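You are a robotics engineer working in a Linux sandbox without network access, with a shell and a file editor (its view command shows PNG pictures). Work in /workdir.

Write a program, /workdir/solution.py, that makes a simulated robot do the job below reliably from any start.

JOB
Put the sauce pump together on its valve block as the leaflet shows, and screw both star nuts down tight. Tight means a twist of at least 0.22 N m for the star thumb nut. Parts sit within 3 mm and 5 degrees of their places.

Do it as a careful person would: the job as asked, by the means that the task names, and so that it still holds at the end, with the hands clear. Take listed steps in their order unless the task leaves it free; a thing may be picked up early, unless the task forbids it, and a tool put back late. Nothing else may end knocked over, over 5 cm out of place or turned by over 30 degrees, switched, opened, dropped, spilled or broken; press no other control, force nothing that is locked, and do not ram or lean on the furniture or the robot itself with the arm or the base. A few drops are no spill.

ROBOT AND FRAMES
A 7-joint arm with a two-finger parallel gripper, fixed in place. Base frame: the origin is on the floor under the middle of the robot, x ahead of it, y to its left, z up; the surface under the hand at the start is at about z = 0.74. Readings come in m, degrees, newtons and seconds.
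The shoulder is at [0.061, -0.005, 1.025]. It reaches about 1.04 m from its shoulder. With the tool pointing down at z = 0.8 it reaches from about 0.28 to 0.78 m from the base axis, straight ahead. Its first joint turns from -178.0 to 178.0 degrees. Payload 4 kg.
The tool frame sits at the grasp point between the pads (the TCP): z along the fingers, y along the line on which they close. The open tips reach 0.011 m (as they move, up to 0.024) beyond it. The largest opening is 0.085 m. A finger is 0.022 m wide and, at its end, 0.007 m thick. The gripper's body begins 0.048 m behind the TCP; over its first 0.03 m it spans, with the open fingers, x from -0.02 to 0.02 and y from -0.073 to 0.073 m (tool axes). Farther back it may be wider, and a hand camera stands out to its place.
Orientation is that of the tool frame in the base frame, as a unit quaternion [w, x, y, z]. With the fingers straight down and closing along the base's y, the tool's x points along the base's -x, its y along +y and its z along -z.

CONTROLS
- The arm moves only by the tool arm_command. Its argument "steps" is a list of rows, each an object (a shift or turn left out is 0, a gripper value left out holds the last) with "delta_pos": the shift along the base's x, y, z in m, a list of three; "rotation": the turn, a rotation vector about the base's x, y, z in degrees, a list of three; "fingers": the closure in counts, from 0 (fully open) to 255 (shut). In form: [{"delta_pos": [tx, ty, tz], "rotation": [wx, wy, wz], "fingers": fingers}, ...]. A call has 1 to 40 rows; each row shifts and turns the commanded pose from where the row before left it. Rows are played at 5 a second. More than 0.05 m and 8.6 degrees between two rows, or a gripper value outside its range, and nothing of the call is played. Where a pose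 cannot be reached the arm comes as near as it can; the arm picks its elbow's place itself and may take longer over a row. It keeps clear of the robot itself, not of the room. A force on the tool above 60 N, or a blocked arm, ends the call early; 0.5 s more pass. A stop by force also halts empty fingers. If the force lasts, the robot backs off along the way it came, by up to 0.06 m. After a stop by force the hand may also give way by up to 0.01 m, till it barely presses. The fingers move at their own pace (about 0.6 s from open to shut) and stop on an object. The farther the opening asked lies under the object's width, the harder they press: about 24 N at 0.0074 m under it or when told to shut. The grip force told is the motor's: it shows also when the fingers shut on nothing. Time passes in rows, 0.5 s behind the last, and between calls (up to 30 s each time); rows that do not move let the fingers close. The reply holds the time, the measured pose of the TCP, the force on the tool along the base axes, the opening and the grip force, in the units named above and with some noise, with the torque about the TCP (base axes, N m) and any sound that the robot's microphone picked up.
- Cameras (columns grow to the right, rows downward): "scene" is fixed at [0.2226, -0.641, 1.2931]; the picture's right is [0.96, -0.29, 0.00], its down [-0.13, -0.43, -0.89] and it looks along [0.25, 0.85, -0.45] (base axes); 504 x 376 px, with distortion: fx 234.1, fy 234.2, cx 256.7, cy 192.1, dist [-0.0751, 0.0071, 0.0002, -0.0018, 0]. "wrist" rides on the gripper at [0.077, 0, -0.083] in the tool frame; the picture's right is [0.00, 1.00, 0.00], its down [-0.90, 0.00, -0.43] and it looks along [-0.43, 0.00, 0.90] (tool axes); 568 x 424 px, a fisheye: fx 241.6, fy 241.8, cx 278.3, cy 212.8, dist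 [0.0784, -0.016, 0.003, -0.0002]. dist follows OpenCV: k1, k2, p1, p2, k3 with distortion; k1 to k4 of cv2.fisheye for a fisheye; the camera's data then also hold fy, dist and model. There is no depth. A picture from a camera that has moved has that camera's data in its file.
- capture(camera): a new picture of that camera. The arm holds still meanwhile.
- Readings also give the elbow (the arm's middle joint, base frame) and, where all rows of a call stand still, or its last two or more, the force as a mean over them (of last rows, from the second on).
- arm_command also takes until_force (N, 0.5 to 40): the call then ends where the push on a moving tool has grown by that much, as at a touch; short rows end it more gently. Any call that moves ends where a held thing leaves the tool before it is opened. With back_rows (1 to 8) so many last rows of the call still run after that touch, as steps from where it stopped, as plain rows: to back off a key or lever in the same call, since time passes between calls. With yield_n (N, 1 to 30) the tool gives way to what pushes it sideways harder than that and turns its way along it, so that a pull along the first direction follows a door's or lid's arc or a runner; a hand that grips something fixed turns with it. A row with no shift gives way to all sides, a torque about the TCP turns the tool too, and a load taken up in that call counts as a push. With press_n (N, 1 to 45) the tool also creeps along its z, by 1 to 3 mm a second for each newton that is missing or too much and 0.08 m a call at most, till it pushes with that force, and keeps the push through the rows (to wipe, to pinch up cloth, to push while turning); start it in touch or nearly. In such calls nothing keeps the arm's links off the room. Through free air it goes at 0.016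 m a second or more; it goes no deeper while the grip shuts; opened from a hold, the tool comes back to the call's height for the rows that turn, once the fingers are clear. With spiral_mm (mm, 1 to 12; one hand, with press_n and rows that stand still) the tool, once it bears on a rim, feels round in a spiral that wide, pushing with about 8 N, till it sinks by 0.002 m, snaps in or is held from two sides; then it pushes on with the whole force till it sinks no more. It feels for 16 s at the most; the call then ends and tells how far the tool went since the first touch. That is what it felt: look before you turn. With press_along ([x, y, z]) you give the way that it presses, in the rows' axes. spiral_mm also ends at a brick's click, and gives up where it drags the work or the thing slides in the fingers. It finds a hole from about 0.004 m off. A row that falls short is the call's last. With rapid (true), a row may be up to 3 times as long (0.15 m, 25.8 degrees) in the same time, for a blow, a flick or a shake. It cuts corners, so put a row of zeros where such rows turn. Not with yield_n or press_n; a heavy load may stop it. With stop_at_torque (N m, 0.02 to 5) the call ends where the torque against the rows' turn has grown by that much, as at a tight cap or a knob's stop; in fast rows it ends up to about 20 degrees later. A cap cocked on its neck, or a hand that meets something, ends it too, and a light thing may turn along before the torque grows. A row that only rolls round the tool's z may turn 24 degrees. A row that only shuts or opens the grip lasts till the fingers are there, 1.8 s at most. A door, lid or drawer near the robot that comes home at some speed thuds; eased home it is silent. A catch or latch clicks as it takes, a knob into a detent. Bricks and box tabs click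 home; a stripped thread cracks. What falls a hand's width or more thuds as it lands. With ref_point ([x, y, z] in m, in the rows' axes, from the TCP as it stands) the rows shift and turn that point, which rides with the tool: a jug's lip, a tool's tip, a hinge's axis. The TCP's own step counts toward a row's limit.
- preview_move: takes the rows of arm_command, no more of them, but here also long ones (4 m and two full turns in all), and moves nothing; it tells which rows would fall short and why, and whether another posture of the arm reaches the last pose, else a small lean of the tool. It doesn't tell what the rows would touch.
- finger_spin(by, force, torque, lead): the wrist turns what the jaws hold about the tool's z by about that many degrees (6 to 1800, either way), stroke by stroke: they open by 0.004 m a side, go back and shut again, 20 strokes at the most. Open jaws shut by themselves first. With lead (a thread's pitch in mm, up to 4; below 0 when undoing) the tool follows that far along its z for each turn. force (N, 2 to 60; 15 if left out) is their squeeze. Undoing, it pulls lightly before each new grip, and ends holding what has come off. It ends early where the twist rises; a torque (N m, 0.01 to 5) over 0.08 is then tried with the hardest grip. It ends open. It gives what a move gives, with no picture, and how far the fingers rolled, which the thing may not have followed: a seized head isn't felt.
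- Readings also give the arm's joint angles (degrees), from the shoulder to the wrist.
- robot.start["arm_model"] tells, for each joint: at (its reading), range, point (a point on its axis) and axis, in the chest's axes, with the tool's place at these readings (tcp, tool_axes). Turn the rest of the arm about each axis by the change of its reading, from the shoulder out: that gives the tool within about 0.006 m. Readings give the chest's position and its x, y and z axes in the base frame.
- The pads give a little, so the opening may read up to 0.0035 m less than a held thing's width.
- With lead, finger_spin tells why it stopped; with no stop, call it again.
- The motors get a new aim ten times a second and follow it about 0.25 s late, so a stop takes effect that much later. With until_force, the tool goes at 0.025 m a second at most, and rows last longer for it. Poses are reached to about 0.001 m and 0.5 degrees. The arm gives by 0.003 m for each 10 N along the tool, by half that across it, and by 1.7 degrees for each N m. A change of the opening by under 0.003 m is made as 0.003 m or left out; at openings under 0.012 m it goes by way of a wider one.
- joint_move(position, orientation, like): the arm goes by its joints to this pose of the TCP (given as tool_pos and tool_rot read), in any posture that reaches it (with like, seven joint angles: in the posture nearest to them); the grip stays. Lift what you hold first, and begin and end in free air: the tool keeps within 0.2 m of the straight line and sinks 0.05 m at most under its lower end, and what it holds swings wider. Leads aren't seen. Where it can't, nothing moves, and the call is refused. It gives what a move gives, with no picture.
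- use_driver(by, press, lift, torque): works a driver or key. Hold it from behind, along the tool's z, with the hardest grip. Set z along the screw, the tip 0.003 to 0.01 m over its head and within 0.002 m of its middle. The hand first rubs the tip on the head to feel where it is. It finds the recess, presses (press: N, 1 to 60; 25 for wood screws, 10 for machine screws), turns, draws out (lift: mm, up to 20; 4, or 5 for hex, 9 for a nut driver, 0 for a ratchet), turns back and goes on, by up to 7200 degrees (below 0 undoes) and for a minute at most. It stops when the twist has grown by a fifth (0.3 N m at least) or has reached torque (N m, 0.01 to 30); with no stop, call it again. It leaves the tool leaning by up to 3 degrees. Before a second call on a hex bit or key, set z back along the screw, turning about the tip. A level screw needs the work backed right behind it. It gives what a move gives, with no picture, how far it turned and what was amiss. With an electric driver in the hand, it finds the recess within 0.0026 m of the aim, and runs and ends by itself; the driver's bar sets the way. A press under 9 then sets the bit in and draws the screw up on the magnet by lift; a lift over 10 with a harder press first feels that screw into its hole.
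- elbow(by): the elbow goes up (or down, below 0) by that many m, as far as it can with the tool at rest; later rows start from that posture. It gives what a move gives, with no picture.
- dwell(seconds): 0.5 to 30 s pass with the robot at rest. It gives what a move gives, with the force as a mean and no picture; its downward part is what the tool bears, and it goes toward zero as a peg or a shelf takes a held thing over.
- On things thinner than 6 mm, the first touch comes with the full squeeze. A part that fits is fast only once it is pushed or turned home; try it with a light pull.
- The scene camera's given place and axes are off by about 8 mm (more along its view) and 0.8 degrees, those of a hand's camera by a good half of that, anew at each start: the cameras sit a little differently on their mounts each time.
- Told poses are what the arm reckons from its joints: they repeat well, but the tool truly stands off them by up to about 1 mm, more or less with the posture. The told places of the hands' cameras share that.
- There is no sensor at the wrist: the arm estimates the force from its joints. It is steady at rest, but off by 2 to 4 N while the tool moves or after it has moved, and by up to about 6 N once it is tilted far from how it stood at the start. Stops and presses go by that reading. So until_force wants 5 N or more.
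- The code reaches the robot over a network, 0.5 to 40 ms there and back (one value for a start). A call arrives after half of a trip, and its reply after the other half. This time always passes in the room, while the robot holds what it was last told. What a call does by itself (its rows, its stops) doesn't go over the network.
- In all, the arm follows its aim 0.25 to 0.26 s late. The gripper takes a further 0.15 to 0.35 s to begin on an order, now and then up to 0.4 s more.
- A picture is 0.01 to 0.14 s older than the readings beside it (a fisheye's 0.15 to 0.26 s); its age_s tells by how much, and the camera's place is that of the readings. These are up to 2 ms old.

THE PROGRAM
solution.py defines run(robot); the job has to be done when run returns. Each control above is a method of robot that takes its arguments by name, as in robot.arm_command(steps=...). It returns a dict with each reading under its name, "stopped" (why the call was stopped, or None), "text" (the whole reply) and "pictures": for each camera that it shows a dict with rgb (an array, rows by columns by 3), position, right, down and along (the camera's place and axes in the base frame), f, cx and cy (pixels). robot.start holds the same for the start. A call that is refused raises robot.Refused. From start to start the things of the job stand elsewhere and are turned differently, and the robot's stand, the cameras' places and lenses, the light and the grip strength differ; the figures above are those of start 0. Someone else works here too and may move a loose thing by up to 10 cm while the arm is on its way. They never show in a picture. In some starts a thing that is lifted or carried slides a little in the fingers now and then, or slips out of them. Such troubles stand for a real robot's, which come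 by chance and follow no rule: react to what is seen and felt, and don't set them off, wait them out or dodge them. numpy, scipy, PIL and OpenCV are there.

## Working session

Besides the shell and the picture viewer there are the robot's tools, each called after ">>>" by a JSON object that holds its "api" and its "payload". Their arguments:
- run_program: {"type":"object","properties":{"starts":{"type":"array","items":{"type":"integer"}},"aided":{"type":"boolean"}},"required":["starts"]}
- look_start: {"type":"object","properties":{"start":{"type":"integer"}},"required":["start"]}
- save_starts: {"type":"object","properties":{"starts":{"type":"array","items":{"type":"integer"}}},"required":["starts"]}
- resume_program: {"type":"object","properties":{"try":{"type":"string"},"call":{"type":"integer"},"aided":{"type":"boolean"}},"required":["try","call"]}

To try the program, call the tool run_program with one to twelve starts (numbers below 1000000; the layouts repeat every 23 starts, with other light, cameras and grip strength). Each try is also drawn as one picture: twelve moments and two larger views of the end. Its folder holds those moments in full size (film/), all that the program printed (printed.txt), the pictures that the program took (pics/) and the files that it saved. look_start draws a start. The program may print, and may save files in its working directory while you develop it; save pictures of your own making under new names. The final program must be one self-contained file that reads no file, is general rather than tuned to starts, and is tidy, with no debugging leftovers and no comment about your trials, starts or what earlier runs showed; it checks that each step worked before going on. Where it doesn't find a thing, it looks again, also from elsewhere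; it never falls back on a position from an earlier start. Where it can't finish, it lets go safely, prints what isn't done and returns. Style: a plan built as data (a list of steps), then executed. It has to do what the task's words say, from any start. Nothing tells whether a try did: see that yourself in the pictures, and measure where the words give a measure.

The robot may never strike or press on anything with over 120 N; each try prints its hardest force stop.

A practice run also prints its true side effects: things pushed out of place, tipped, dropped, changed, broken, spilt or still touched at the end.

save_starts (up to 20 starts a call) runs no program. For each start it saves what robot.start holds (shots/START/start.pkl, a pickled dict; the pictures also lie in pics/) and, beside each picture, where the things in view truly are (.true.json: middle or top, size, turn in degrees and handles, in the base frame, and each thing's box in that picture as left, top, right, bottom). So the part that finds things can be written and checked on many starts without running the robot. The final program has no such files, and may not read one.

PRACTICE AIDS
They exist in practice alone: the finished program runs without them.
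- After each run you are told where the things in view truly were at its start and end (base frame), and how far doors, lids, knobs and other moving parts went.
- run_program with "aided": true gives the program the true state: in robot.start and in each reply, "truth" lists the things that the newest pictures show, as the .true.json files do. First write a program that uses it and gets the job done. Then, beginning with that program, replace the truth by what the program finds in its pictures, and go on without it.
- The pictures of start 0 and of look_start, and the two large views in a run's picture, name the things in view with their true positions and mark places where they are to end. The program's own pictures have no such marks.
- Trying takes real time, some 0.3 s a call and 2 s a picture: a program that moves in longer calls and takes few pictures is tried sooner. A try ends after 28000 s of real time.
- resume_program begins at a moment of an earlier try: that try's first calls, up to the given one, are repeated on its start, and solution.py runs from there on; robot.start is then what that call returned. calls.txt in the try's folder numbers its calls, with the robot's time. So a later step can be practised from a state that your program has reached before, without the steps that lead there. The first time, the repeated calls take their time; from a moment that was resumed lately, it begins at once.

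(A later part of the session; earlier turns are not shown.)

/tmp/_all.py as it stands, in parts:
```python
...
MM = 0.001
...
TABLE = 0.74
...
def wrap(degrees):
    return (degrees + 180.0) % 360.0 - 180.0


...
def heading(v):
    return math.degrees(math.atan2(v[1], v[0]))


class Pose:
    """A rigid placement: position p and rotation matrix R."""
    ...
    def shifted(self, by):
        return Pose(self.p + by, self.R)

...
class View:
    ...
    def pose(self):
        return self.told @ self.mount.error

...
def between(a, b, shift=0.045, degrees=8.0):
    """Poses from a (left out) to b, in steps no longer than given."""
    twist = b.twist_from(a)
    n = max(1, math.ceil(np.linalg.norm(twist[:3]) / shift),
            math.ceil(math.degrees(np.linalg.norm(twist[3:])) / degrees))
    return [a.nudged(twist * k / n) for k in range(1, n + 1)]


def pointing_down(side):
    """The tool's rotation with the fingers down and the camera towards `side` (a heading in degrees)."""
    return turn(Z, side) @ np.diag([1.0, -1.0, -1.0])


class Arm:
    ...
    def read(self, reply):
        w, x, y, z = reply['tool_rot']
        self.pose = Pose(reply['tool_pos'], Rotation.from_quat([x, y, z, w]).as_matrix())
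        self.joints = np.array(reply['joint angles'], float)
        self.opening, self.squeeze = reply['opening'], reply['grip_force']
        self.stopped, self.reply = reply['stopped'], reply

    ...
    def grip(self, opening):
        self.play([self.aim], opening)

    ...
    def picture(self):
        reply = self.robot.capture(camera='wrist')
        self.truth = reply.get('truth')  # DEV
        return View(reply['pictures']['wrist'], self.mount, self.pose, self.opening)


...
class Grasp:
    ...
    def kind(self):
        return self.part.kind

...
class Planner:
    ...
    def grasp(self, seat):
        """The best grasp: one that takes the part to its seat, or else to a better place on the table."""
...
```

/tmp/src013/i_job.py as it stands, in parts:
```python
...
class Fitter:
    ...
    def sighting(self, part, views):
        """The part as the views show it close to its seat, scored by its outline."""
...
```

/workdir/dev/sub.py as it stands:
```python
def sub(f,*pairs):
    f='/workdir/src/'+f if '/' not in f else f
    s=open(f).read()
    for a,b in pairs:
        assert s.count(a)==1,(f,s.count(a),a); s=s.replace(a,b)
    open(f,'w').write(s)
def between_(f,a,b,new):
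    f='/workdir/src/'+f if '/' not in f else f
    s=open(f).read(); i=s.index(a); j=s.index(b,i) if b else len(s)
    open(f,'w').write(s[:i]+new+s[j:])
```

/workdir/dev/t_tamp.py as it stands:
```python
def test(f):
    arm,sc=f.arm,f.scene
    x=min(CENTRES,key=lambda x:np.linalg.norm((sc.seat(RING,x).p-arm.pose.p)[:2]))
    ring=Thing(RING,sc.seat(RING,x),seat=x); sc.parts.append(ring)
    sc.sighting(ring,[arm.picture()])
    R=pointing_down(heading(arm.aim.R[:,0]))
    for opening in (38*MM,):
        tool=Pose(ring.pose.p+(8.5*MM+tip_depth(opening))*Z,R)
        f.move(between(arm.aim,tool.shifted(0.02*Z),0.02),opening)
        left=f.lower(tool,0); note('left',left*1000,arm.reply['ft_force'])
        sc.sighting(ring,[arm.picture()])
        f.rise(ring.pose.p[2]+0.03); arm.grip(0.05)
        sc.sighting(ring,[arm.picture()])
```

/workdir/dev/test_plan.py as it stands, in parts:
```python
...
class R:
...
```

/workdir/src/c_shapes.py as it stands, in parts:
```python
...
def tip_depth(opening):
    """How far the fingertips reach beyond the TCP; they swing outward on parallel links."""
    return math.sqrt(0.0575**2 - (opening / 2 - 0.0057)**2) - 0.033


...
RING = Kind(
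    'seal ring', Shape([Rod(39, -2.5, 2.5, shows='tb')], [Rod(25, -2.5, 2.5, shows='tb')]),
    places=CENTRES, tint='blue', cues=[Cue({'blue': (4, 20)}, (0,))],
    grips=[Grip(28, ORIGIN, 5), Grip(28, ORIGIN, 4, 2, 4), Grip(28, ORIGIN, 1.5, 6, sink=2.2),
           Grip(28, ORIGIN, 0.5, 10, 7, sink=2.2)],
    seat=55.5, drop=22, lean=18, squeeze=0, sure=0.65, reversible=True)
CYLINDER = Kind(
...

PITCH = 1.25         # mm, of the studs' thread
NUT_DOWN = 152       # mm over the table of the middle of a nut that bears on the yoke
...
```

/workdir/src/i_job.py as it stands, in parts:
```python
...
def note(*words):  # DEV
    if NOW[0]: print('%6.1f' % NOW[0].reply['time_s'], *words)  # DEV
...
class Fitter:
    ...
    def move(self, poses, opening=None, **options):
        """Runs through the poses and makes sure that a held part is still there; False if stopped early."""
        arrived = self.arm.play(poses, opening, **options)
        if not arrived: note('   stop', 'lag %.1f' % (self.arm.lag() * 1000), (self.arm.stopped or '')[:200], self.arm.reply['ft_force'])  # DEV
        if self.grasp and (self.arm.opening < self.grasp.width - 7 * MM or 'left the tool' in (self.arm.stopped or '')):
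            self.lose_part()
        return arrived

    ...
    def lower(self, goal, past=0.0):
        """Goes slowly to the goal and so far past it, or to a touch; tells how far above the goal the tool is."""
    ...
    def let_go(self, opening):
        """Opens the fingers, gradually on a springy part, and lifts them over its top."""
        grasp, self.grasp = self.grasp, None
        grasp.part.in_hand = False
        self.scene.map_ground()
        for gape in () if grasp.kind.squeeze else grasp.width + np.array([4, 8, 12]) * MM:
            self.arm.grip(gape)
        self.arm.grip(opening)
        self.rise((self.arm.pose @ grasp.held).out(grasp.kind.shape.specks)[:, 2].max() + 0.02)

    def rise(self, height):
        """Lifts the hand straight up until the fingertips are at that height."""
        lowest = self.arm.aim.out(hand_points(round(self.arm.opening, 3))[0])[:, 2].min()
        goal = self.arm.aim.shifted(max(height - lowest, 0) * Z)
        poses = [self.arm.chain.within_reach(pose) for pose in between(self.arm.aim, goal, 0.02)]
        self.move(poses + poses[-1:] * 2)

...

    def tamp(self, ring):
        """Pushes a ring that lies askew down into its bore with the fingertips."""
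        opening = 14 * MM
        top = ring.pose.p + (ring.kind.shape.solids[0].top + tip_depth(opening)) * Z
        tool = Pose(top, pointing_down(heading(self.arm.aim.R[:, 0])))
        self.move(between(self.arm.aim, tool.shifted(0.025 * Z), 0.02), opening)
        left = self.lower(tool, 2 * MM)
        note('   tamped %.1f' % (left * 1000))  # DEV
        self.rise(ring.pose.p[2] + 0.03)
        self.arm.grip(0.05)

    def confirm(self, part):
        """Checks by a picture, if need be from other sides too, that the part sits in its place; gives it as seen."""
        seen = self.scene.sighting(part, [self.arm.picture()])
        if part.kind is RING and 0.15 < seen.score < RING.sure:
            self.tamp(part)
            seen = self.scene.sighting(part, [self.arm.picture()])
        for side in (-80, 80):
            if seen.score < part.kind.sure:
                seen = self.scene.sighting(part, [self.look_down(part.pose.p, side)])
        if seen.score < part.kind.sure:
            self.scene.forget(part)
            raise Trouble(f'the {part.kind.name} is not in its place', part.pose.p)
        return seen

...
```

>>> {"api": "resume_program", "payload": {"try": "014_start35", "call": 151, "aided": true}}

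```text
start 35: the program ran to its end; ended at 246 s after 8 calls; force stops 0; side effects: none; picture: runs/017_start35/film.png
truly, at the start (base frame, m): valve ball middle [0.615, 0.412, 0.759], turned -33.0 degrees; seal ring middle [0.519, 0.49, 0.76], turned 74.0 degrees; pump cylinder middle [0.636, 0.075, 0.775], turned 67.0 degrees; piston middle [0.652, -0.035, 0.784], turned 148.0 degrees; valve ball middle [0.452, 0.471, 0.759], turned 12.0 degrees; seal ring middle [0.499, 0.418, 0.76], turned 74.0 degrees; pump cylinder middle [0.573, 0.586, 0.759], turned -20.0 degrees; piston middle [0.405, -0.247, 0.792], turned -173.0 degrees; valve ball middle [0.657, 0.163, 0.751], turned -115.0 degrees; seal ring middle [0.479, 0.346, 0.76], turned 74.0 degrees; pump cylinder middle [0.428, 0.21, 0.775], turned -119.0 degrees; piston middle [0.497, -0.036, 0.758], turned 172.0 degrees; yoke bar middle [0.401, 0.061, 0.747], turned 134.0 degrees; star thumb nut middle [0.574, -0.388, 0.755], turned 0.0 degrees; star thumb nut middle [0.332, -0.225, 0.75], turned -124.0 degrees; seal drain board middle [0.51, 0.415, 0.749], turned -106.0 degrees
truly, at the end (base frame, m): valve ball middle [0.546, 0.128, 0.781], turned -33.0 degrees; seal ring middle [0.545, 0.07, 0.795], turned 28.0 degrees; pump cylinder middle [0.636, 0.075, 0.775], turned 67.0 degrees; piston middle [0.652, -0.035, 0.784], turned 148.0 degrees; valve ball middle [0.544, 0.069, 0.781], turned -45.0 degrees; seal ring middle [0.545, 0.128, 0.795], turned 30.0 degrees; pump cylinder middle [0.573, 0.586, 0.759], turned -20.0 degrees; piston middle [0.405, -0.247, 0.792], turned -173.0 degrees; valve ball middle [0.544, 0.013, 0.781], turned -130.0 degrees; seal ring middle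 [0.545, 0.012, 0.795], turned 28.0 degrees; pump cylinder middle [0.428, 0.21, 0.775], turned -119.0 degrees; piston middle [0.497, -0.036, 0.758], turned 172.0 degrees; yoke bar middle [0.401, 0.061, 0.747], turned 134.0 degrees; star thumb nut middle [0.574, -0.388, 0.755], turned 0.0 degrees; star thumb nut middle [0.332, -0.225, 0.75], turned -124.0 degrees; seal drain board middle [0.51, 0.415, 0.749], turned -106.0 degrees
 240.1    sighting 0.49 339 0.3 -0.3 -0.0/-0.1 0.0 -0.0 | TRUE -2.4 -4.1 7.5 tilt 31 (0)
 243.2 left 0.359317129659642 [-0.5, 2.6, 2.0]
 243.2    sighting 0.93 289 -0.2 0.9 -0.4/-0.2 -0.2 -0.0 | TRUE 0.6 -1.1 -0.5 tilt 0 (0)
 245.7    sighting 0.92 323 0.1 0.9 -0.4/-0.1 -0.1 -0.0 | TRUE 0.6 -1.1 -0.5 tilt 0 (0)
```

```bash
cd /workdir && ls runs/016_start28/pics | head; python3 - <<'EOF'
import cv2,glob,numpy as np
F=sorted(glob.glob('/workdir/runs/016_start28/pics/*wrist.png'))[-3:]
ims=[cv2.resize(cv2.imread(f)[130:330,180:380],None,fx=2.5,fy=2.5,interpolation=cv2.INTER_CUBIC) for f in F]
cv2.imwrite('/tmp/m.png',np.hstack(ims))
EOF
sed -i 's/(38\*MM,)/(32*MM,)/' dev/t_tamp.py;  python3 dev/mkres.py runs/014_start28 dev/t_tamp.py
```

```text
140_wrist.json
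140_wrist.png
142_wrist.json
142_wrist.png
145_wrist.json
145_wrist.png
148_wrist.json
148_wrist.png
```

View /tmp/m.png

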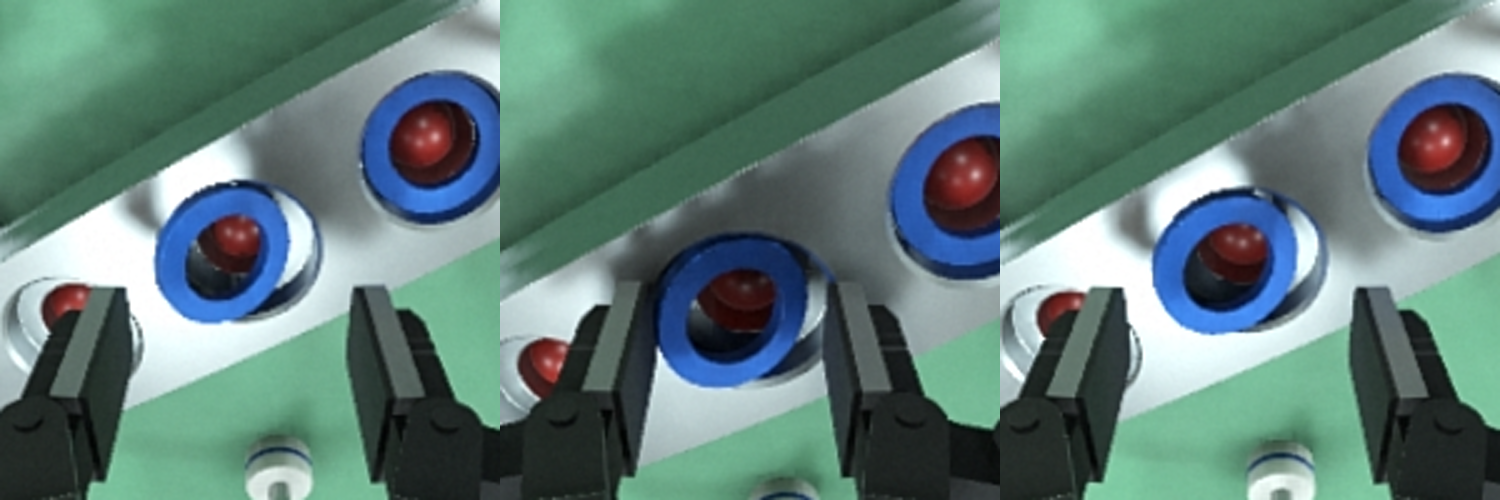

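>>> {"api": "resume_program", "payload": {"try": "014_start28", "call": 118, "aided": true}}

```text
start 28: the program ran to its end; ended at 173 s after 8 calls; force stops 0; side effects: none; picture: runs/018_start28/film.png
truly, at the start (base frame, m): valve ball middle [0.801, 0.438, 0.751], turned -139.0 degrees; seal ring middle [0.543, 0.445, 0.76], turned 90.0 degrees; pump cylinder middle [0.665, 0.398, 0.783], turned -16.0 degrees; piston middle [0.459, 0.128, 0.784], turned 159.0 degrees; valve ball middle [0.684, 0.187, 0.751], turned 81.0 degrees; seal ring middle [0.543, 0.37, 0.76], turned 90.0 degrees; pump cylinder middle [0.759, 0.203, 0.775], turned -147.0 degrees; piston middle [0.381, 0.011, 0.784], turned 67.0 degrees; valve ball middle [0.479, -0.019, 0.751], turned -139.0 degrees; seal ring middle [0.543, 0.295, 0.76], turned 90.0 degrees; pump cylinder middle [0.38, 0.401, 0.775], turned -125.0 degrees; piston middle [0.694, 0.133, 0.784], turned -121.0 degrees; yoke bar middle [0.55, -0.104, 0.752], turned -171.0 degrees; star thumb nut middle [0.449, -0.285, 0.758], turned 148.0 degrees; star thumb nut middle [0.526, -0.386, 0.758], turned -79.0 degrees; seal drain board middle [0.555, 0.37, 0.749], turned -90.0 degrees
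truly, at the end (base frame, m): valve ball middle [0.596, 0.129, 0.781], turned -127.0 degrees; seal ring middle [0.595, 0.071, 0.795], turned 62.0 degrees; pump cylinder middle [0.665, 0.398, 0.783], turned -16.0 degrees; piston middle [0.459, 0.128, 0.784], turned 159.0 degrees; valve ball middle [0.595, 0.012, 0.781], turned 66.0 degrees; seal ring middle [0.543, 0.37, 0.76], turned 90.0 degrees; pump cylinder middle [0.759, 0.203, 0.775], turned -147.0 degrees; piston middle [0.381, 0.011, 0.784], turned 67.0 degrees; valve ball middle [0.594, 0.07, 0.781], turned -109.0 degrees; seal ring middle [0.595, 0.012, 0.795], turned 30.0 degrees; pump cylinder middle [0.38, 0.401, 0.775], turned -125.0 degrees; piston middle [0.694, 0.133, 0.784], turned -121.0 degrees; yoke bar middle [0.55, -0.104, 0.752], turned -171.0 degrees; star thumb nut middle [0.449, -0.285, 0.758], turned 148.0 degrees; star thumb nut middle [0.526, -0.386, 0.758], turned -79.0 degrees; leaflet middle [0.906, 0.132, 0.873], turned -91.0 degrees
 166.9    sighting 0.57 360 -0.2 0.1 -0.1/-0.1 -0.2 -0.0 | TRUE 2.3 4.1 7.4 tilt 29 (0)
 170.1 left -0.3699566908089702 [1.8, 2.0, 1.6]
 170.1    sighting 0.83 279 -0.2 0.7 -0.1/0.1 -0.0 0.0 | TRUE 0.3 1.1 -0.6 tilt 0 (0)
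 172.8    sighting 0.84 374 -0.6 0.9 -0.2/-0.1 0.0 0.0 | TRUE 0.3 1.1 -0.6 tilt 0 (0)
```

```bash
cd /workdir && cat > /tmp/e.py <<'EOF'
exec(open('/workdir/dev/sub.py').read())
sub('i_job.py',
("Opens the fingers, gradually on a springy part, and lifts them over its top.","Opens the fingers and lifts them over the part's top."),
("""        for gape in () if grasp.kind.squeeze else grasp.width + np.array([4, 8, 12]) * MM:
            self.arm.grip(gape)
""",""))
between_('i_job.py',"    def tamp(self, ring):","        for side in (-80, 80):",'''    def tamp(self, ring, opening):
        """Tips a ring that lies askew into its bore, by bringing the fingertips down to the block's top."""
        tool = Pose([*ring.pose.p[:2], TABLE + BLOCK_TOP * MM + tip_depth(opening)],
                    pointing_down(heading(self.arm.aim.R[:, 0])))
        self.move(between(self.arm.aim, tool.shifted(0.02 * Z), 0.02), opening)
        left = self.lower(tool)
        note('   tamped %.1f' % (left * 1000))  # DEV
        self.rise(ring.pose.p[2] + 0.03)
        self.arm.grip(0.05)

    def confirm(self, part):
        """Checks by a picture, if need be from other sides too, that the part sits in its place; gives it as seen."""
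        seen = self.scene.sighting(part, [self.arm.picture()])
        for opening in (32 * MM, 26 * MM, 35 * MM) if part.kind is RING else ():
            if 0.15 < seen.score < RING_FLAT:
                self.tamp(part, opening)
                seen = self.scene.sighting(part, [self.arm.picture()])
''')
sub('c_shapes.py',("squeeze=0, sure=0.65","squeeze=0, sure=0.45"),
("PITCH = 1.25 ","BLOCK_TOP = 64       # mm over the table\nRING_FLAT = 0.75     # the score below which a ring may be lying askew in its bore\nPITCH = 1.25 "))
sub('/workdir/dev/wrap.py',("> 1700","> 2000"))
EOF
python3 /tmp/e.py && dev/build.sh; timeout 500 python3 dev/test_plan.py 35 45 30 | cut -c1-150
```

```text
35 12 30s 
   cylinder r0.78 tilt90 cost 17.8 slant 32 grip 0 open 66 crowd 0.0 STAGE True 0.0 at [ 0.49 -0.43  0.78]
   cylinder r0.61 tilt0 cost 0.3 slant 0 grip 0 open 58 crowd 0.0 seat 0.3
   piston r0.44 tilt90 cost 33.9 slant 16 grip 4 open 48 crowd 1.5 STAGE False 0.1 at [ 0.38 -0.42  0.76]
   piston r0.53 tilt99 cost 22.7 slant 48 grip 6 open 46 crowd 0.0 STAGE True 0.9 at [0.4  0.23 0.78]
   piston r0.41 tilt0 cost 0.1 slant 0 grip 0 open 28 crowd 0.0 seat 0.1
   nut r0.64 tilt87 cost 31.3 slant 1 grip 2 open 52 crowd 0.0 STAGE False 0.2 at [ 0.38 -0.42  0.75]
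   nut r0.53 tilt90 cost 17.7 slant 32 grip 2 open 52 crowd 0.0 STAGE True 0.0 at [0.66 0.11 0.75]
   nut r0.61 tilt0 cost 0.2 slant 0 grip 0 open 47 crowd 0.0 seat 0.0
45 22 10s 
   ball r0.90 tilt0 cost 7.7 slant 40 grip 2 open 40 crowd 0.0 seat 0.5
   ring r0.81 tilt0 cost 26.3 slant 24 grip 3 open 57 crowd 0.0 STAGE True 0.7 at [ 0.56 -0.24  0.74]
   ring r0.56 tilt0 cost 6.8 slant 0 grip 2 open 57 crowd 0.0 seat 0.5
   cylinder r0.87 tilt0 cost 7.0 slant 32 grip 0 open 66 crowd 0.0 seat 1.9
   nut r0.50 tilt90 cost 18.0 slant 32 grip 2 open 52 crowd 0.0 STAGE True 0.2 at [ 0.64 -0.22  0.75]
   nut r0.62 tilt0 cost 0.5 slant 0 grip 0 open 47 crowd 0.0 seat 0.1
30 7 21s 
   ring r0.60 tilt0 cost 6.0 slant 0 grip 2 open 57 crowd 0.0 seat 0.0
   cylinder r0.58 tilt90 cost 16.0 slant 32 grip 0 open 58 crowd 0.0 STAGE True 0.2 at [-0.28 -0.5   0.78]
   cylinder r0.60 tilt0 cost 0.1 slant 0 grip 0 open 58 crowd 0.0 seat 0.0
   cylinder r0.76 tilt90 cost 19.4 slant 32 grip 0 open 66 crowd 0.0 STAGE True 1.5 at [ 0.33 -0.32  0.78]
   cylinder r0.42 tilt0 cost 0.1 slant 0 grip 0 open 58 crowd 0.0 seat 0.0
   nut r0.44 tilt0 cost 19.4 slant 32 grip 2 open 52 crowd 0.0 STAGE True 0.2 at [ 0.22 -0.61  0.75]
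   nut r0.63 tilt0 cost 0.2 slant 0 grip 0 open 47 crowd 0.0 seat 0.0
```

>>> {"api": "run_program", "payload": {"starts": [35,46,47,48,49,55,56], "aided": true}}

```text
start 35: the program ran to its end; ended at 1118 s after 458 calls; force stops 0; side effects: none; picture: runs/019_start35/film.png
truly, at the start (base frame, m): valve ball middle [0.615, 0.412, 0.759], turned -33.0 degrees; seal ring middle [0.519, 0.49, 0.76], turned 74.0 degrees; pump cylinder middle [0.636, 0.075, 0.775], turned 67.0 degrees; piston middle [0.652, -0.035, 0.784], turned 148.0 degrees; valve ball middle [0.452, 0.471, 0.759], turned 12.0 degrees; seal ring middle [0.499, 0.418, 0.76], turned 74.0 degrees; pump cylinder middle [0.573, 0.586, 0.759], turned -20.0 degrees; piston middle [0.405, -0.247, 0.792], turned -173.0 degrees; valve ball middle [0.657, 0.163, 0.751], turned -115.0 degrees; seal ring middle [0.479, 0.346, 0.76], turned 74.0 degrees; pump cylinder middle [0.428, 0.21, 0.775], turned -119.0 degrees; piston middle [0.497, -0.036, 0.758], turned 172.0 degrees; yoke bar middle [0.401, 0.061, 0.747], turned 134.0 degrees; star thumb nut middle [0.574, -0.388, 0.755], turned 0.0 degrees; star thumb nut middle [0.332, -0.225, 0.75], turned -124.0 degrees; seal drain board middle [0.51, 0.415, 0.749], turned -106.0 degrees
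truly, at the end (base frame, m): pump cylinder middle [0.545, 0.011, 0.833], turned 82.0 degrees; piston middle [0.544, 0.012, 0.842], turned 147.0 degrees; pump cylinder middle [0.544, 0.127, 0.833], turned 45.0 degrees; piston middle [0.544, 0.07, 0.842], turned -129.0 degrees; pump cylinder middle [0.544, 0.07, 0.833], turned -147.0 degrees; piston middle [0.545, 0.127, 0.843], turned 146.0 degrees; yoke bar middle [0.545, 0.07, 0.875], turned 90.0 degrees; star thumb nut middle [0.545, 0.178, 0.892], turned 171.0 degrees; star thumb nut middle [0.545, -0.038, 0.892], turned -166.0 degrees; seal drain board middle [0.51, 0.415, 0.749], turned -106.0 degrees; leaflet middle [0.834, -0.016, 0.873], turned -94.0 degrees

start 46: the program ran to its end; ended at 872 s after 339 calls; force stops 0; side effects: none; picture: runs/019_start46/film.png
truly, at the start (base frame, m): valve ball middle [0.419, 0.414, 0.751], turned 83.0 degrees; seal ring middle [0.621, 0.507, 0.76], turned 87.0 degrees; pump cylinder middle [0.429, 0.256, 0.775], turned -104.0 degrees; piston middle [0.481, 0.0, 0.784], turned 176.0 degrees; valve ball middle [0.494, 0.343, 0.759], turned 117.0 degrees; seal ring middle [0.616, 0.432, 0.76], turned 87.0 degrees; pump cylinder middle [0.515, 0.204, 0.775], turned -122.0 degrees; piston middle [0.531, 0.077, 0.784], turned -159.0 degrees; valve ball middle [0.757, 0.164, 0.751], turned 42.0 degrees; seal ring middle [0.612, 0.357, 0.76], turned 87.0 degrees; pump cylinder middle [0.746, 0.242, 0.775], turned 21.0 degrees; piston middle [0.813, -0.115, 0.784], turned -96.0 degrees; yoke bar middle [0.527, -0.19, 0.765], turned -88.0 degrees; star thumb nut middle [0.729, -0.055, 0.75], turned 40.0 degrees; star thumb nut middle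 [0.431, -0.32, 0.758], turned -137.0 degrees; seal drain board middle [0.628, 0.431, 0.749], turned -93.0 degrees
truly, at the end (base frame, m): pump cylinder middle [0.645, 0.063, 0.833], turned -133.0 degrees; piston middle [0.644, 0.122, 0.842], turned -169.0 degrees; pump cylinder middle [0.645, 0.121, 0.833], turned -136.0 degrees; piston middle [0.645, 0.064, 0.842], turned -159.0 degrees; pump cylinder middle [0.645, 0.179, 0.833], turned 52.0 degrees; piston middle [0.645, 0.178, 0.843], turned -80.0 degrees; yoke bar middle [0.645, 0.121, 0.875], turned -90.0 degrees; star thumb nut middle [0.645, 0.228, 0.892], turned 110.0 degrees; star thumb nut middle [0.645, 0.012, 0.892], turned -169.0 degrees; seal drain board middle [0.628, 0.432, 0.749], turned -93.0 degrees; leaflet middle [0.965, 0.041, 0.873], turned -90.0 degrees

start 47: the program ran to its end; ended at 1072 s after 436 calls; force stops 0; side effects: none; picture: runs/019_start47/film.png
truly, at the start (base frame, m): valve ball middle [0.393, 0.704, 0.751], turned -42.0 degrees; seal ring middle [0.211, 0.557, 0.76], turned 135.0 degrees; pump cylinder middle [0.329, 0.279, 0.775], turned -136.0 degrees; piston middle [0.472, 0.061, 0.784], turned -47.0 degrees; valve ball middle [0.162, 0.64, 0.751], turned -54.0 degrees; seal ring middle [0.264, 0.504, 0.76], turned 135.0 degrees; pump cylinder middle [0.261, 0.265, 0.775], turned 141.0 degrees; piston middle [0.44, 0.231, 0.784], turned -177.0 degrees; valve ball middle [0.083, 0.471, 0.751], turned -45.0 degrees; seal ring middle [0.317, 0.451, 0.76], turned 135.0 degrees; pump cylinder middle [0.436, 0.132, 0.775], turned 127.0 degrees; piston middle [0.825, 0.141, 0.792], turned 143.0 degrees; yoke bar middle [0.82,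 0.002, 0.755], turned -170.0 degrees; star thumb nut middle [0.694, 0.207, 0.758], turned -124.0 degrees; star thumb nut middle [0.566, 0.007, 0.75], turned -13.0 degrees; seal drain board middle [0.272, 0.513, 0.749], turned -45.0 degrees
truly, at the end (base frame, m): pump cylinder middle [0.471, 0.369, 0.833], turned -136.0 degrees; piston middle [0.514, 0.328, 0.842], turned -17.0 degrees; pump cylinder middle [0.513, 0.328, 0.833], turned 96.0 degrees; piston middle [0.554, 0.287, 0.842], turned -179.0 degrees; pump cylinder middle [0.554, 0.287, 0.833], turned 143.0 degrees; piston middle [0.471, 0.369, 0.843], turned 172.0 degrees; yoke bar middle [0.513, 0.328, 0.875], turned -45.0 degrees; star thumb nut middle [0.589, 0.252, 0.892], turned 167.0 degrees; star thumb nut middle [0.436, 0.405, 0.892], turned -170.0 degrees; seal drain board middle [0.272, 0.513, 0.749], turned -45.0 degrees; leaflet middle [0.65, 0.594, 0.873], turned -33.0 degrees

start 48: the program ran to its end; ended at 886 s after 368 calls; force stops 0; side effects: none; picture: runs/019_start48/film.png
truly, at the start (base frame, m): valve ball middle [0.484, 0.168, 0.751], turned -87.0 degrees; seal ring middle [0.524, 0.521, 0.76], turned 92.0 degrees; pump cylinder middle [0.439, 0.229, 0.775], turned 9.0 degrees; piston middle [0.725, 0.148, 0.784], turned 76.0 degrees; valve ball middle [0.371, 0.391, 0.751], turned 122.0 degrees; seal ring middle [0.526, 0.446, 0.76], turned 92.0 degrees; pump cylinder middle [0.694, 0.256, 0.775], turned -91.0 degrees; piston middle [0.442, 0.091, 0.784], turned -27.0 degrees; valve ball middle [0.42, 0.53, 0.759], turned -137.0 degrees; seal ring middle [0.528, 0.371, 0.76], turned 92.0 degrees; pump cylinder middle [0.673, 0.073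, 0.775], turned 72.0 degrees; piston middle [0.703, -0.023, 0.784], turned -39.0 degrees; yoke bar middle [0.584, -0.227, 0.765], turned 91.0 degrees; star thumb nut middle [0.434, 0.017, 0.75], turned 119.0 degrees; star thumb nut middle [0.846, -0.169, 0.75], turned 106.0 degrees
truly, at the end (base frame, m): pump cylinder middle [0.595, 0.063, 0.833], turned -19.0 degrees; piston middle [0.595, 0.179, 0.842], turned 76.0 degrees; pump cylinder middle [0.595, 0.121, 0.833], turned -106.0 degrees; piston middle [0.595, 0.063, 0.842], turned -26.0 degrees; pump cylinder middle [0.595, 0.179, 0.833], turned 57.0 degrees; piston middle [0.595, 0.121, 0.843], turned -23.0 degrees; yoke bar middle [0.596, 0.12, 0.875], turned 90.0 degrees; star thumb nut middle [0.595, 0.012, 0.892], turned 43.0 degrees; star thumb nut middle [0.595, 0.228, 0.892], turned 91.0 degrees; seal drain board middle [0.538, 0.447, 0.749], turned -88.0 degrees; leaflet middle [0.889, 0.129, 0.873], turned -80.0 degrees

start 49: the program ran to its end; ended at 889 s after 364 calls; force stops 0; side effects: none; picture: runs/019_start49/film.png
truly, at the start (base frame, m): valve ball middle [0.373, 0.362, 0.751], turned -48.0 degrees; seal ring middle [0.443, 0.595, 0.76], turned 90.0 degrees; pump cylinder middle [0.669, 0.402, 0.775], turned -129.0 degrees; piston middle [0.569, 0.265, 0.784], turned 85.0 degrees; valve ball middle [0.304, 0.522, 0.751], turned 71.0 degrees; seal ring middle [0.443, 0.52, 0.76], turned 90.0 degrees; pump cylinder middle [0.347, 0.299, 0.775], turned 144.0 degrees; piston middle [0.619, 0.231, 0.784], turned -174.0 degrees; valve ball middle [0.286, 0.29, 0.751], turned -159.0 degrees; seal ring middle [0.443, 0.445, 0.76], turned 90.0 degrees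; pump cylinder middle [0.378, 0.212, 0.775], turned 120.0 degrees; piston middle [0.269, 0.002, 0.784], turned -113.0 degrees; yoke bar middle [0.598, -0.166, 0.762], turned -1.0 degrees; star thumb nut middle [0.446, 0.248, 0.75], turned 31.0 degrees; star thumb nut middle [0.339, 0.017, 0.758], turned -60.0 degrees; piston drain board middle [0.457, -0.108, 0.75], turned -90.0 degrees
truly, at the end (base frame, m): pump cylinder middle [0.495, 0.279, 0.833], turned -114.0 degrees; piston middle [0.496, 0.221, 0.842], turned 84.0 degrees; pump cylinder middle [0.496, 0.162, 0.833], turned 116.0 degrees; piston middle [0.495, 0.162, 0.842], turned -173.0 degrees; pump cylinder middle [0.496, 0.221, 0.833], turned 107.0 degrees; piston middle [0.496, 0.279, 0.842], turned -82.0 degrees; yoke bar middle [0.495, 0.22, 0.875], turned 90.0 degrees; star thumb nut middle [0.495, 0.328, 0.892], turned -30.0 degrees; star thumb nut middle [0.495, 0.112, 0.892], turned -120.0 degrees; seal drain board middle [0.455, 0.52, 0.749], turned -90.0 degrees; leaflet middle [0.787, 0.143, 0.873], turned -91.0 degrees

start 55: the program ran to its end; ended at 917 s after 385 calls; force stops 0; side effects: none; picture: runs/019_start55/film.png
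truly, at the start (base frame, m): valve ball middle [0.309, 0.279, 0.751], turned 47.0 degrees; seal ring middle [0.211, 0.557, 0.76], turned 135.0 degrees; pump cylinder middle [0.12, 0.425, 0.775], turned -16.0 degrees; piston middle [0.705, -0.054, 0.792], turned 156.0 degrees; valve ball middle [0.41, 0.714, 0.751], turned -129.0 degrees; seal ring middle [0.264, 0.504, 0.76], turned 135.0 degrees; pump cylinder middle [0.541, 0.416, 0.775], turned 19.0 degrees; piston middle [0.389, 0.249, 0.784], turned 23.0 degrees; valve ball middle [0.5, 0.505, 0.751], turned 29.0 degrees; seal ring middle [0.317, 0.451, 0.76], turned 135.0 degrees; pump cylinder middle [0.191, 0.635, 0.775], turned 90.0 degrees; piston middle [0.55, 0.058, 0.792], turned -124.0 degrees; yoke bar middle [0.641, 0.281, 0.759], turned -49.0 degrees; star thumb nut middle [0.828, 0.305, 0.75], turned 102.0 degrees; star thumb nut middle [0.894, 0.044, 0.75], turned -162.0 degrees; piston drain board middle [0.687, 0.088, 0.75], turned -47.0 degrees
truly, at the end (base frame, m): piston middle [0.554, 0.289, 0.842], turned -176.0 degrees; pump cylinder middle [0.513, 0.329, 0.833], turned 20.0 degrees; piston middle [0.471, 0.371, 0.842], turned 39.0 degrees; pump cylinder middle [0.554, 0.289, 0.833], turned 60.0 degrees; piston middle [0.514, 0.329, 0.842], turned -94.0 degrees; yoke bar middle [0.513, 0.329, 0.875], turned -45.0 degrees; star thumb nut middle [0.589, 0.252, 0.892], turned 71.0 degrees; star thumb nut middle [0.436, 0.405, 0.892], turned -74.0 degrees; seal drain board middle [0.272, 0.513, 0.749], turned -45.0 degrees; leaflet middle [0.693, 0.574, 0.873], turned -45.0 degrees

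start 56: the program ran to its end; ended at 889 s after 353 calls; force stops 0; side effects: none; picture: runs/019_start56/film.png
truly, at the start (base frame, m): valve ball middle [0.581, 0.502, 0.751], turned -12.0 degrees; seal ring middle [0.677, 0.408, 0.76], turned 91.0 degrees; pump cylinder middle [0.457, 0.436, 0.775], turned -56.0 degrees; piston middle [0.787, -0.104, 0.784], turned -67.0 degrees; valve ball middle [0.503, 0.037, 0.751], turned -16.0 degrees; seal ring middle [0.679, 0.333, 0.76], turned 91.0 degrees; pump cylinder middle [0.751, 0.104, 0.775], turned -31.0 degrees; piston middle [0.423, -0.035, 0.784], turned -88.0 degrees; valve ball middle [0.491, 0.369, 0.751], turned -140.0 degrees; seal ring middle [0.68, 0.258, 0.76], turned 91.0 degrees; pump cylinder middle [0.571, 0.007, 0.775], turned 28.0 degrees; piston middle [0.505, -0.109, 0.792], turned 35.0 degrees; yoke bar middle [0.6, -0.171, 0.764], turned -78.0 degrees; star thumb nut middle [0.769, -0.162, 0.75], turned -5.0 degrees; star thumb nut middle [0.425, -0.175, 0.75], turned 26.0 degrees
truly, at the end (base frame, m): pump cylinder middle [0.646, 0.012, 0.833], turned -102.0 degrees; piston middle [0.645, 0.129, 0.843], turned -52.0 degrees; pump cylinder middle [0.645, 0.129, 0.833], turned -17.0 degrees; piston middle [0.645, 0.071, 0.842], turned -73.0 degrees; pump cylinder middle [0.645, 0.07, 0.833], turned 88.0 degrees; piston middle [0.646, 0.012, 0.842], turned 51.0 degrees; yoke bar middle [0.645, 0.07, 0.875], turned -90.0 degrees; star thumb nut middle [0.645, 0.178, 0.892], turned 62.0 degrees; star thumb nut middle [0.645, -0.038, 0.892], turned -27.0 degrees; seal drain board middle [0.691, 0.334, 0.749], turned -89.0 degrees; leaflet middle [0.938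, 0.026, 0.873], turned -90.0 degrees
```

```bash
cd /workdir; cp solution.py dev/sol_019.py; python3 dev/sumlog.py '019_start*' 12
```

```text
== 019_start35
    96.6 round [ 574.5 -386.3 754.7] nut 0.58 tilt 89 lacking 0
   ring 231.7 sighting 0.48 351 -0.2 0.0 -0.3/-0.3 -0.2 0.0 | TRUE -2.5 -3.1 7.5 tilt 25 (0)
   ring 234.7 tamped -0.2
   cylinder 299.9 aside pump cylinder [ 490. -428. 775.] tilt 0 drop 0.0
   piston 406.9 aside piston [ 490. -428. 755.2] tilt 90 drop 0.0
   piston 411.8 hold 0.73 -0.0 -0.1 0.2/0.0 0.4 0.1 | 0.75 -0.3 -0.0 1.1/0.0 1.1 0.1 | A TRUE 2.5 -0.4 -1.4 tilt 89 (90)
   piston 432.5 round [ 490. -428. 755.2] nut 0.61 tilt 89 piston 0.76 tilt 100 lackin
   piston 470.3 aside piston [662. 108. 784.5] tilt 0 drop 0.0
   fit the piston at 58: the yoke bar is no longer where it was
   piston 506.5 round [400. 61.8 747. ] bar 0.95 tilt 0 lacking 0
   nut 654.7 aside star thumb nut [ 418. -428. 754.7] tilt 90 drop 0.0
   nut 677.9 round [ 418. -428. 754.7] nut 0.58 tilt 90 lacking 0
   The pump is put together and both nuts are tight.
   real 1051 cpu 127
== 019_start46
   ball 94.3 hold 0.69 -0.0 0.0 -2.3/0.0 0.0 0.0 | 0.77 -2.8 -0.1 1.2/0.0 -0.0 -0.0 | A TRUE -0.0 -0.4 -1.5 tilt 1 (0)
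   piston 326.4 sighting 0.37 101 0.0 -0.9 0.0/-0.1 -0.1 0.0 | TRUE 0.4 0.1 0.5 tilt 0 (0)
   yoke 343.8 hold 0.92 0.1 0.0 4.8/0.3 -0.1 0.2 | 0.92 0.2 0.0 4.7/0.3 -0.1 0.2 | A TRUE 0.4 -0.5 5.1 tilt 0 (0)
   The pump is put together and both nuts are tight.
   real 783 cpu 52
== 019_start47
   fit the pump cylinder at 58: no pump cylinder was found that the hand could take
   cylinder 274.5 sighting 0.00 1143 -0.2 0.2 -0.3/0.1 0.2 -0.0 | TRUE 41.1 -41.6 0.0 tilt 0 (0)
   cylinder 274.5 round [515. 327.5 911.5] piston 0.80 tilt 0 lacking 1
   cylinder 335.1 round [824.4 140.6 792.4] bar 0.93 tilt 0 nut 0.79 tilt 0 piston 0.66 til
   piston 375.6 hold 0.82 0.0 -0.2 2.9/0.4 0.5 0.0 | 0.82 1.2 -0.2 1.2/0.3 0.1 0.0 | A TRUE 0.1 -0.3 1.9 tilt 1 (0)
   piston 425.9 hold 0.58 0.9 0.0 -3.2/-0.3 -0.1 -0.1 | 0.73 1.3 -0.0 5.3/0.1 -7.9 0.0 | A TRUE 0.2 -0.6 -0.2 tilt 0 (0)
   piston 430.6 hold 0.80 -0.5 -0.1 2.1/0.5 0.4 0.1 | 0.78 0.2 -0.1 1.0/0.4 0.4 0.1 | A TRUE -0.5 0.1 2.5 tilt 1 (0)
   yoke 461.4 hold 0.92 -1.6 -0.1 5.7/0.6 0.3 0.2 | 0.91 -1.5 -0.1 5.7/0.6 0.3 0.2 | A TRUE -1.2 -0.1 5.6 tilt 1 (0)
   nut 485.2 stop lag 0.0 stopped in row 4: the held thing left the tool; the commanded pose is now the measured one [0.0, -0.2, -0.2]
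   fit the star thumb nut at -108: the star thumb nut left the fingers
   nut 502.3 round [565.9 6.9 940.8] nut 0.62 tilt 90 lacking 0
   nut 586.4 aside star thumb nut [680. -58. 754.7] tilt 90 drop 0.0
   The pump is put together and both nuts are tight.
   real 970 cpu 101
== 019_start48
   fit the star thumb nut at -108: the star thumb nut is no longer where it was
   nut 369.9 round [433.9 16.1 750. ] nut 0.76 tilt 0 lacking 0
   nut 449.8 hold 0.72 -0.3 -0.0 0.7/0.0 -0.1 -0.0 | 0.87 1.7 0.1 -2.9/0.1 -14.0 0.1 | A TRUE -0.8 -1.1 3.7 tilt 0 (6)
   nut 449.8 aside star thumb nut [ 554. -386. 750.] tilt 0 drop 0.0
   nut 454.0 hold 0.70 -0.3 -0.0 0.5/-0.0 -0.1 -0.1 | 0.86 1.7 0.1 -3.2/0.1 -14.0 0.2 | A TRUE -0.8 -0.7 2.6 tilt 6 (0)
   The pump is put together and both nuts are tight.
   real 787 cpu 56
== 019_start49
   ball 84.4 hold 0.72 -0.0 -0.0 -3.2/0.0 0.0 -0.0 | 0.74 -1.3 -0.0 -1.7/0.0 -0.0 -0.0 | A TRUE 0.6 -0.5 -3.3 tilt 1 (0)
   ball 126.5 hold 0.74 -0.0 -0.0 -1.7/0.0 0.0 -0.0 | 0.78 -1.6 -0.0 0.1/0.0 -0.0 -0.0 | A TRUE 0.9 -0.4 -1.4 tilt 0 (0)
   yoke 357.4 left -0.1 0.3 2.8/-0.2 -0.0 0.0 | [0.9, -0.4, -0.9
   yoke 374.5 spiral -0.3 -0.1 1.7/0.7 0.0 -0.6 | None
   nut 472.4 aside star thumb nut [372. 220. 750.] tilt 0 drop 0.0
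   The pump is put together and both nuts are tight.
   real 818 cpu 54
== 019_start55
   fit the piston at 58: the yoke bar is no longer where it was
   piston 335.1 round [641.4 280.5 759. ] bar 0.92 tilt 5 lacking 0
   nut 397.1 aside star thumb nut [116. 627. 750.] tilt 0 drop 0.0
   nut 492.8 aside star thumb nut [116. 627. 750.] tilt 0 drop 0.0
   The pump is put together and both nuts are tight.
   real 844 cpu 61
== 019_start56
   nut 468.3 aside star thumb nut [ 516. -432. 750.] tilt 0 drop 0.0
   The pump is put together and both nuts are tight.
   real 817 cpu 67
hold ball 0.55/0.76/0.86; hold cylinder 0.54/0.69/0.80; hold nut 0.44/0.72/0.82; hold piston 0.58/0.81/0.89; hold ring 0.71/0.83/0.92; hold yoke 0.91/0.93/0.96; left cylinder -1.30/-0.40/0.50; left nut -0.30/0.45/0.70; left piston -1.90/-0.60/0.30; left yoke -1.00/-0.60/2.80; sight ball 0.62/0.68/0.72; sight cylinder 0.00/0.61/0.73; sight nut 0.65/0.72/0.78; sight piston 0.37/0.63/0.72; sight ring 0.48/0.89/0.93; sight yoke 0.85/0.87/0.89
```

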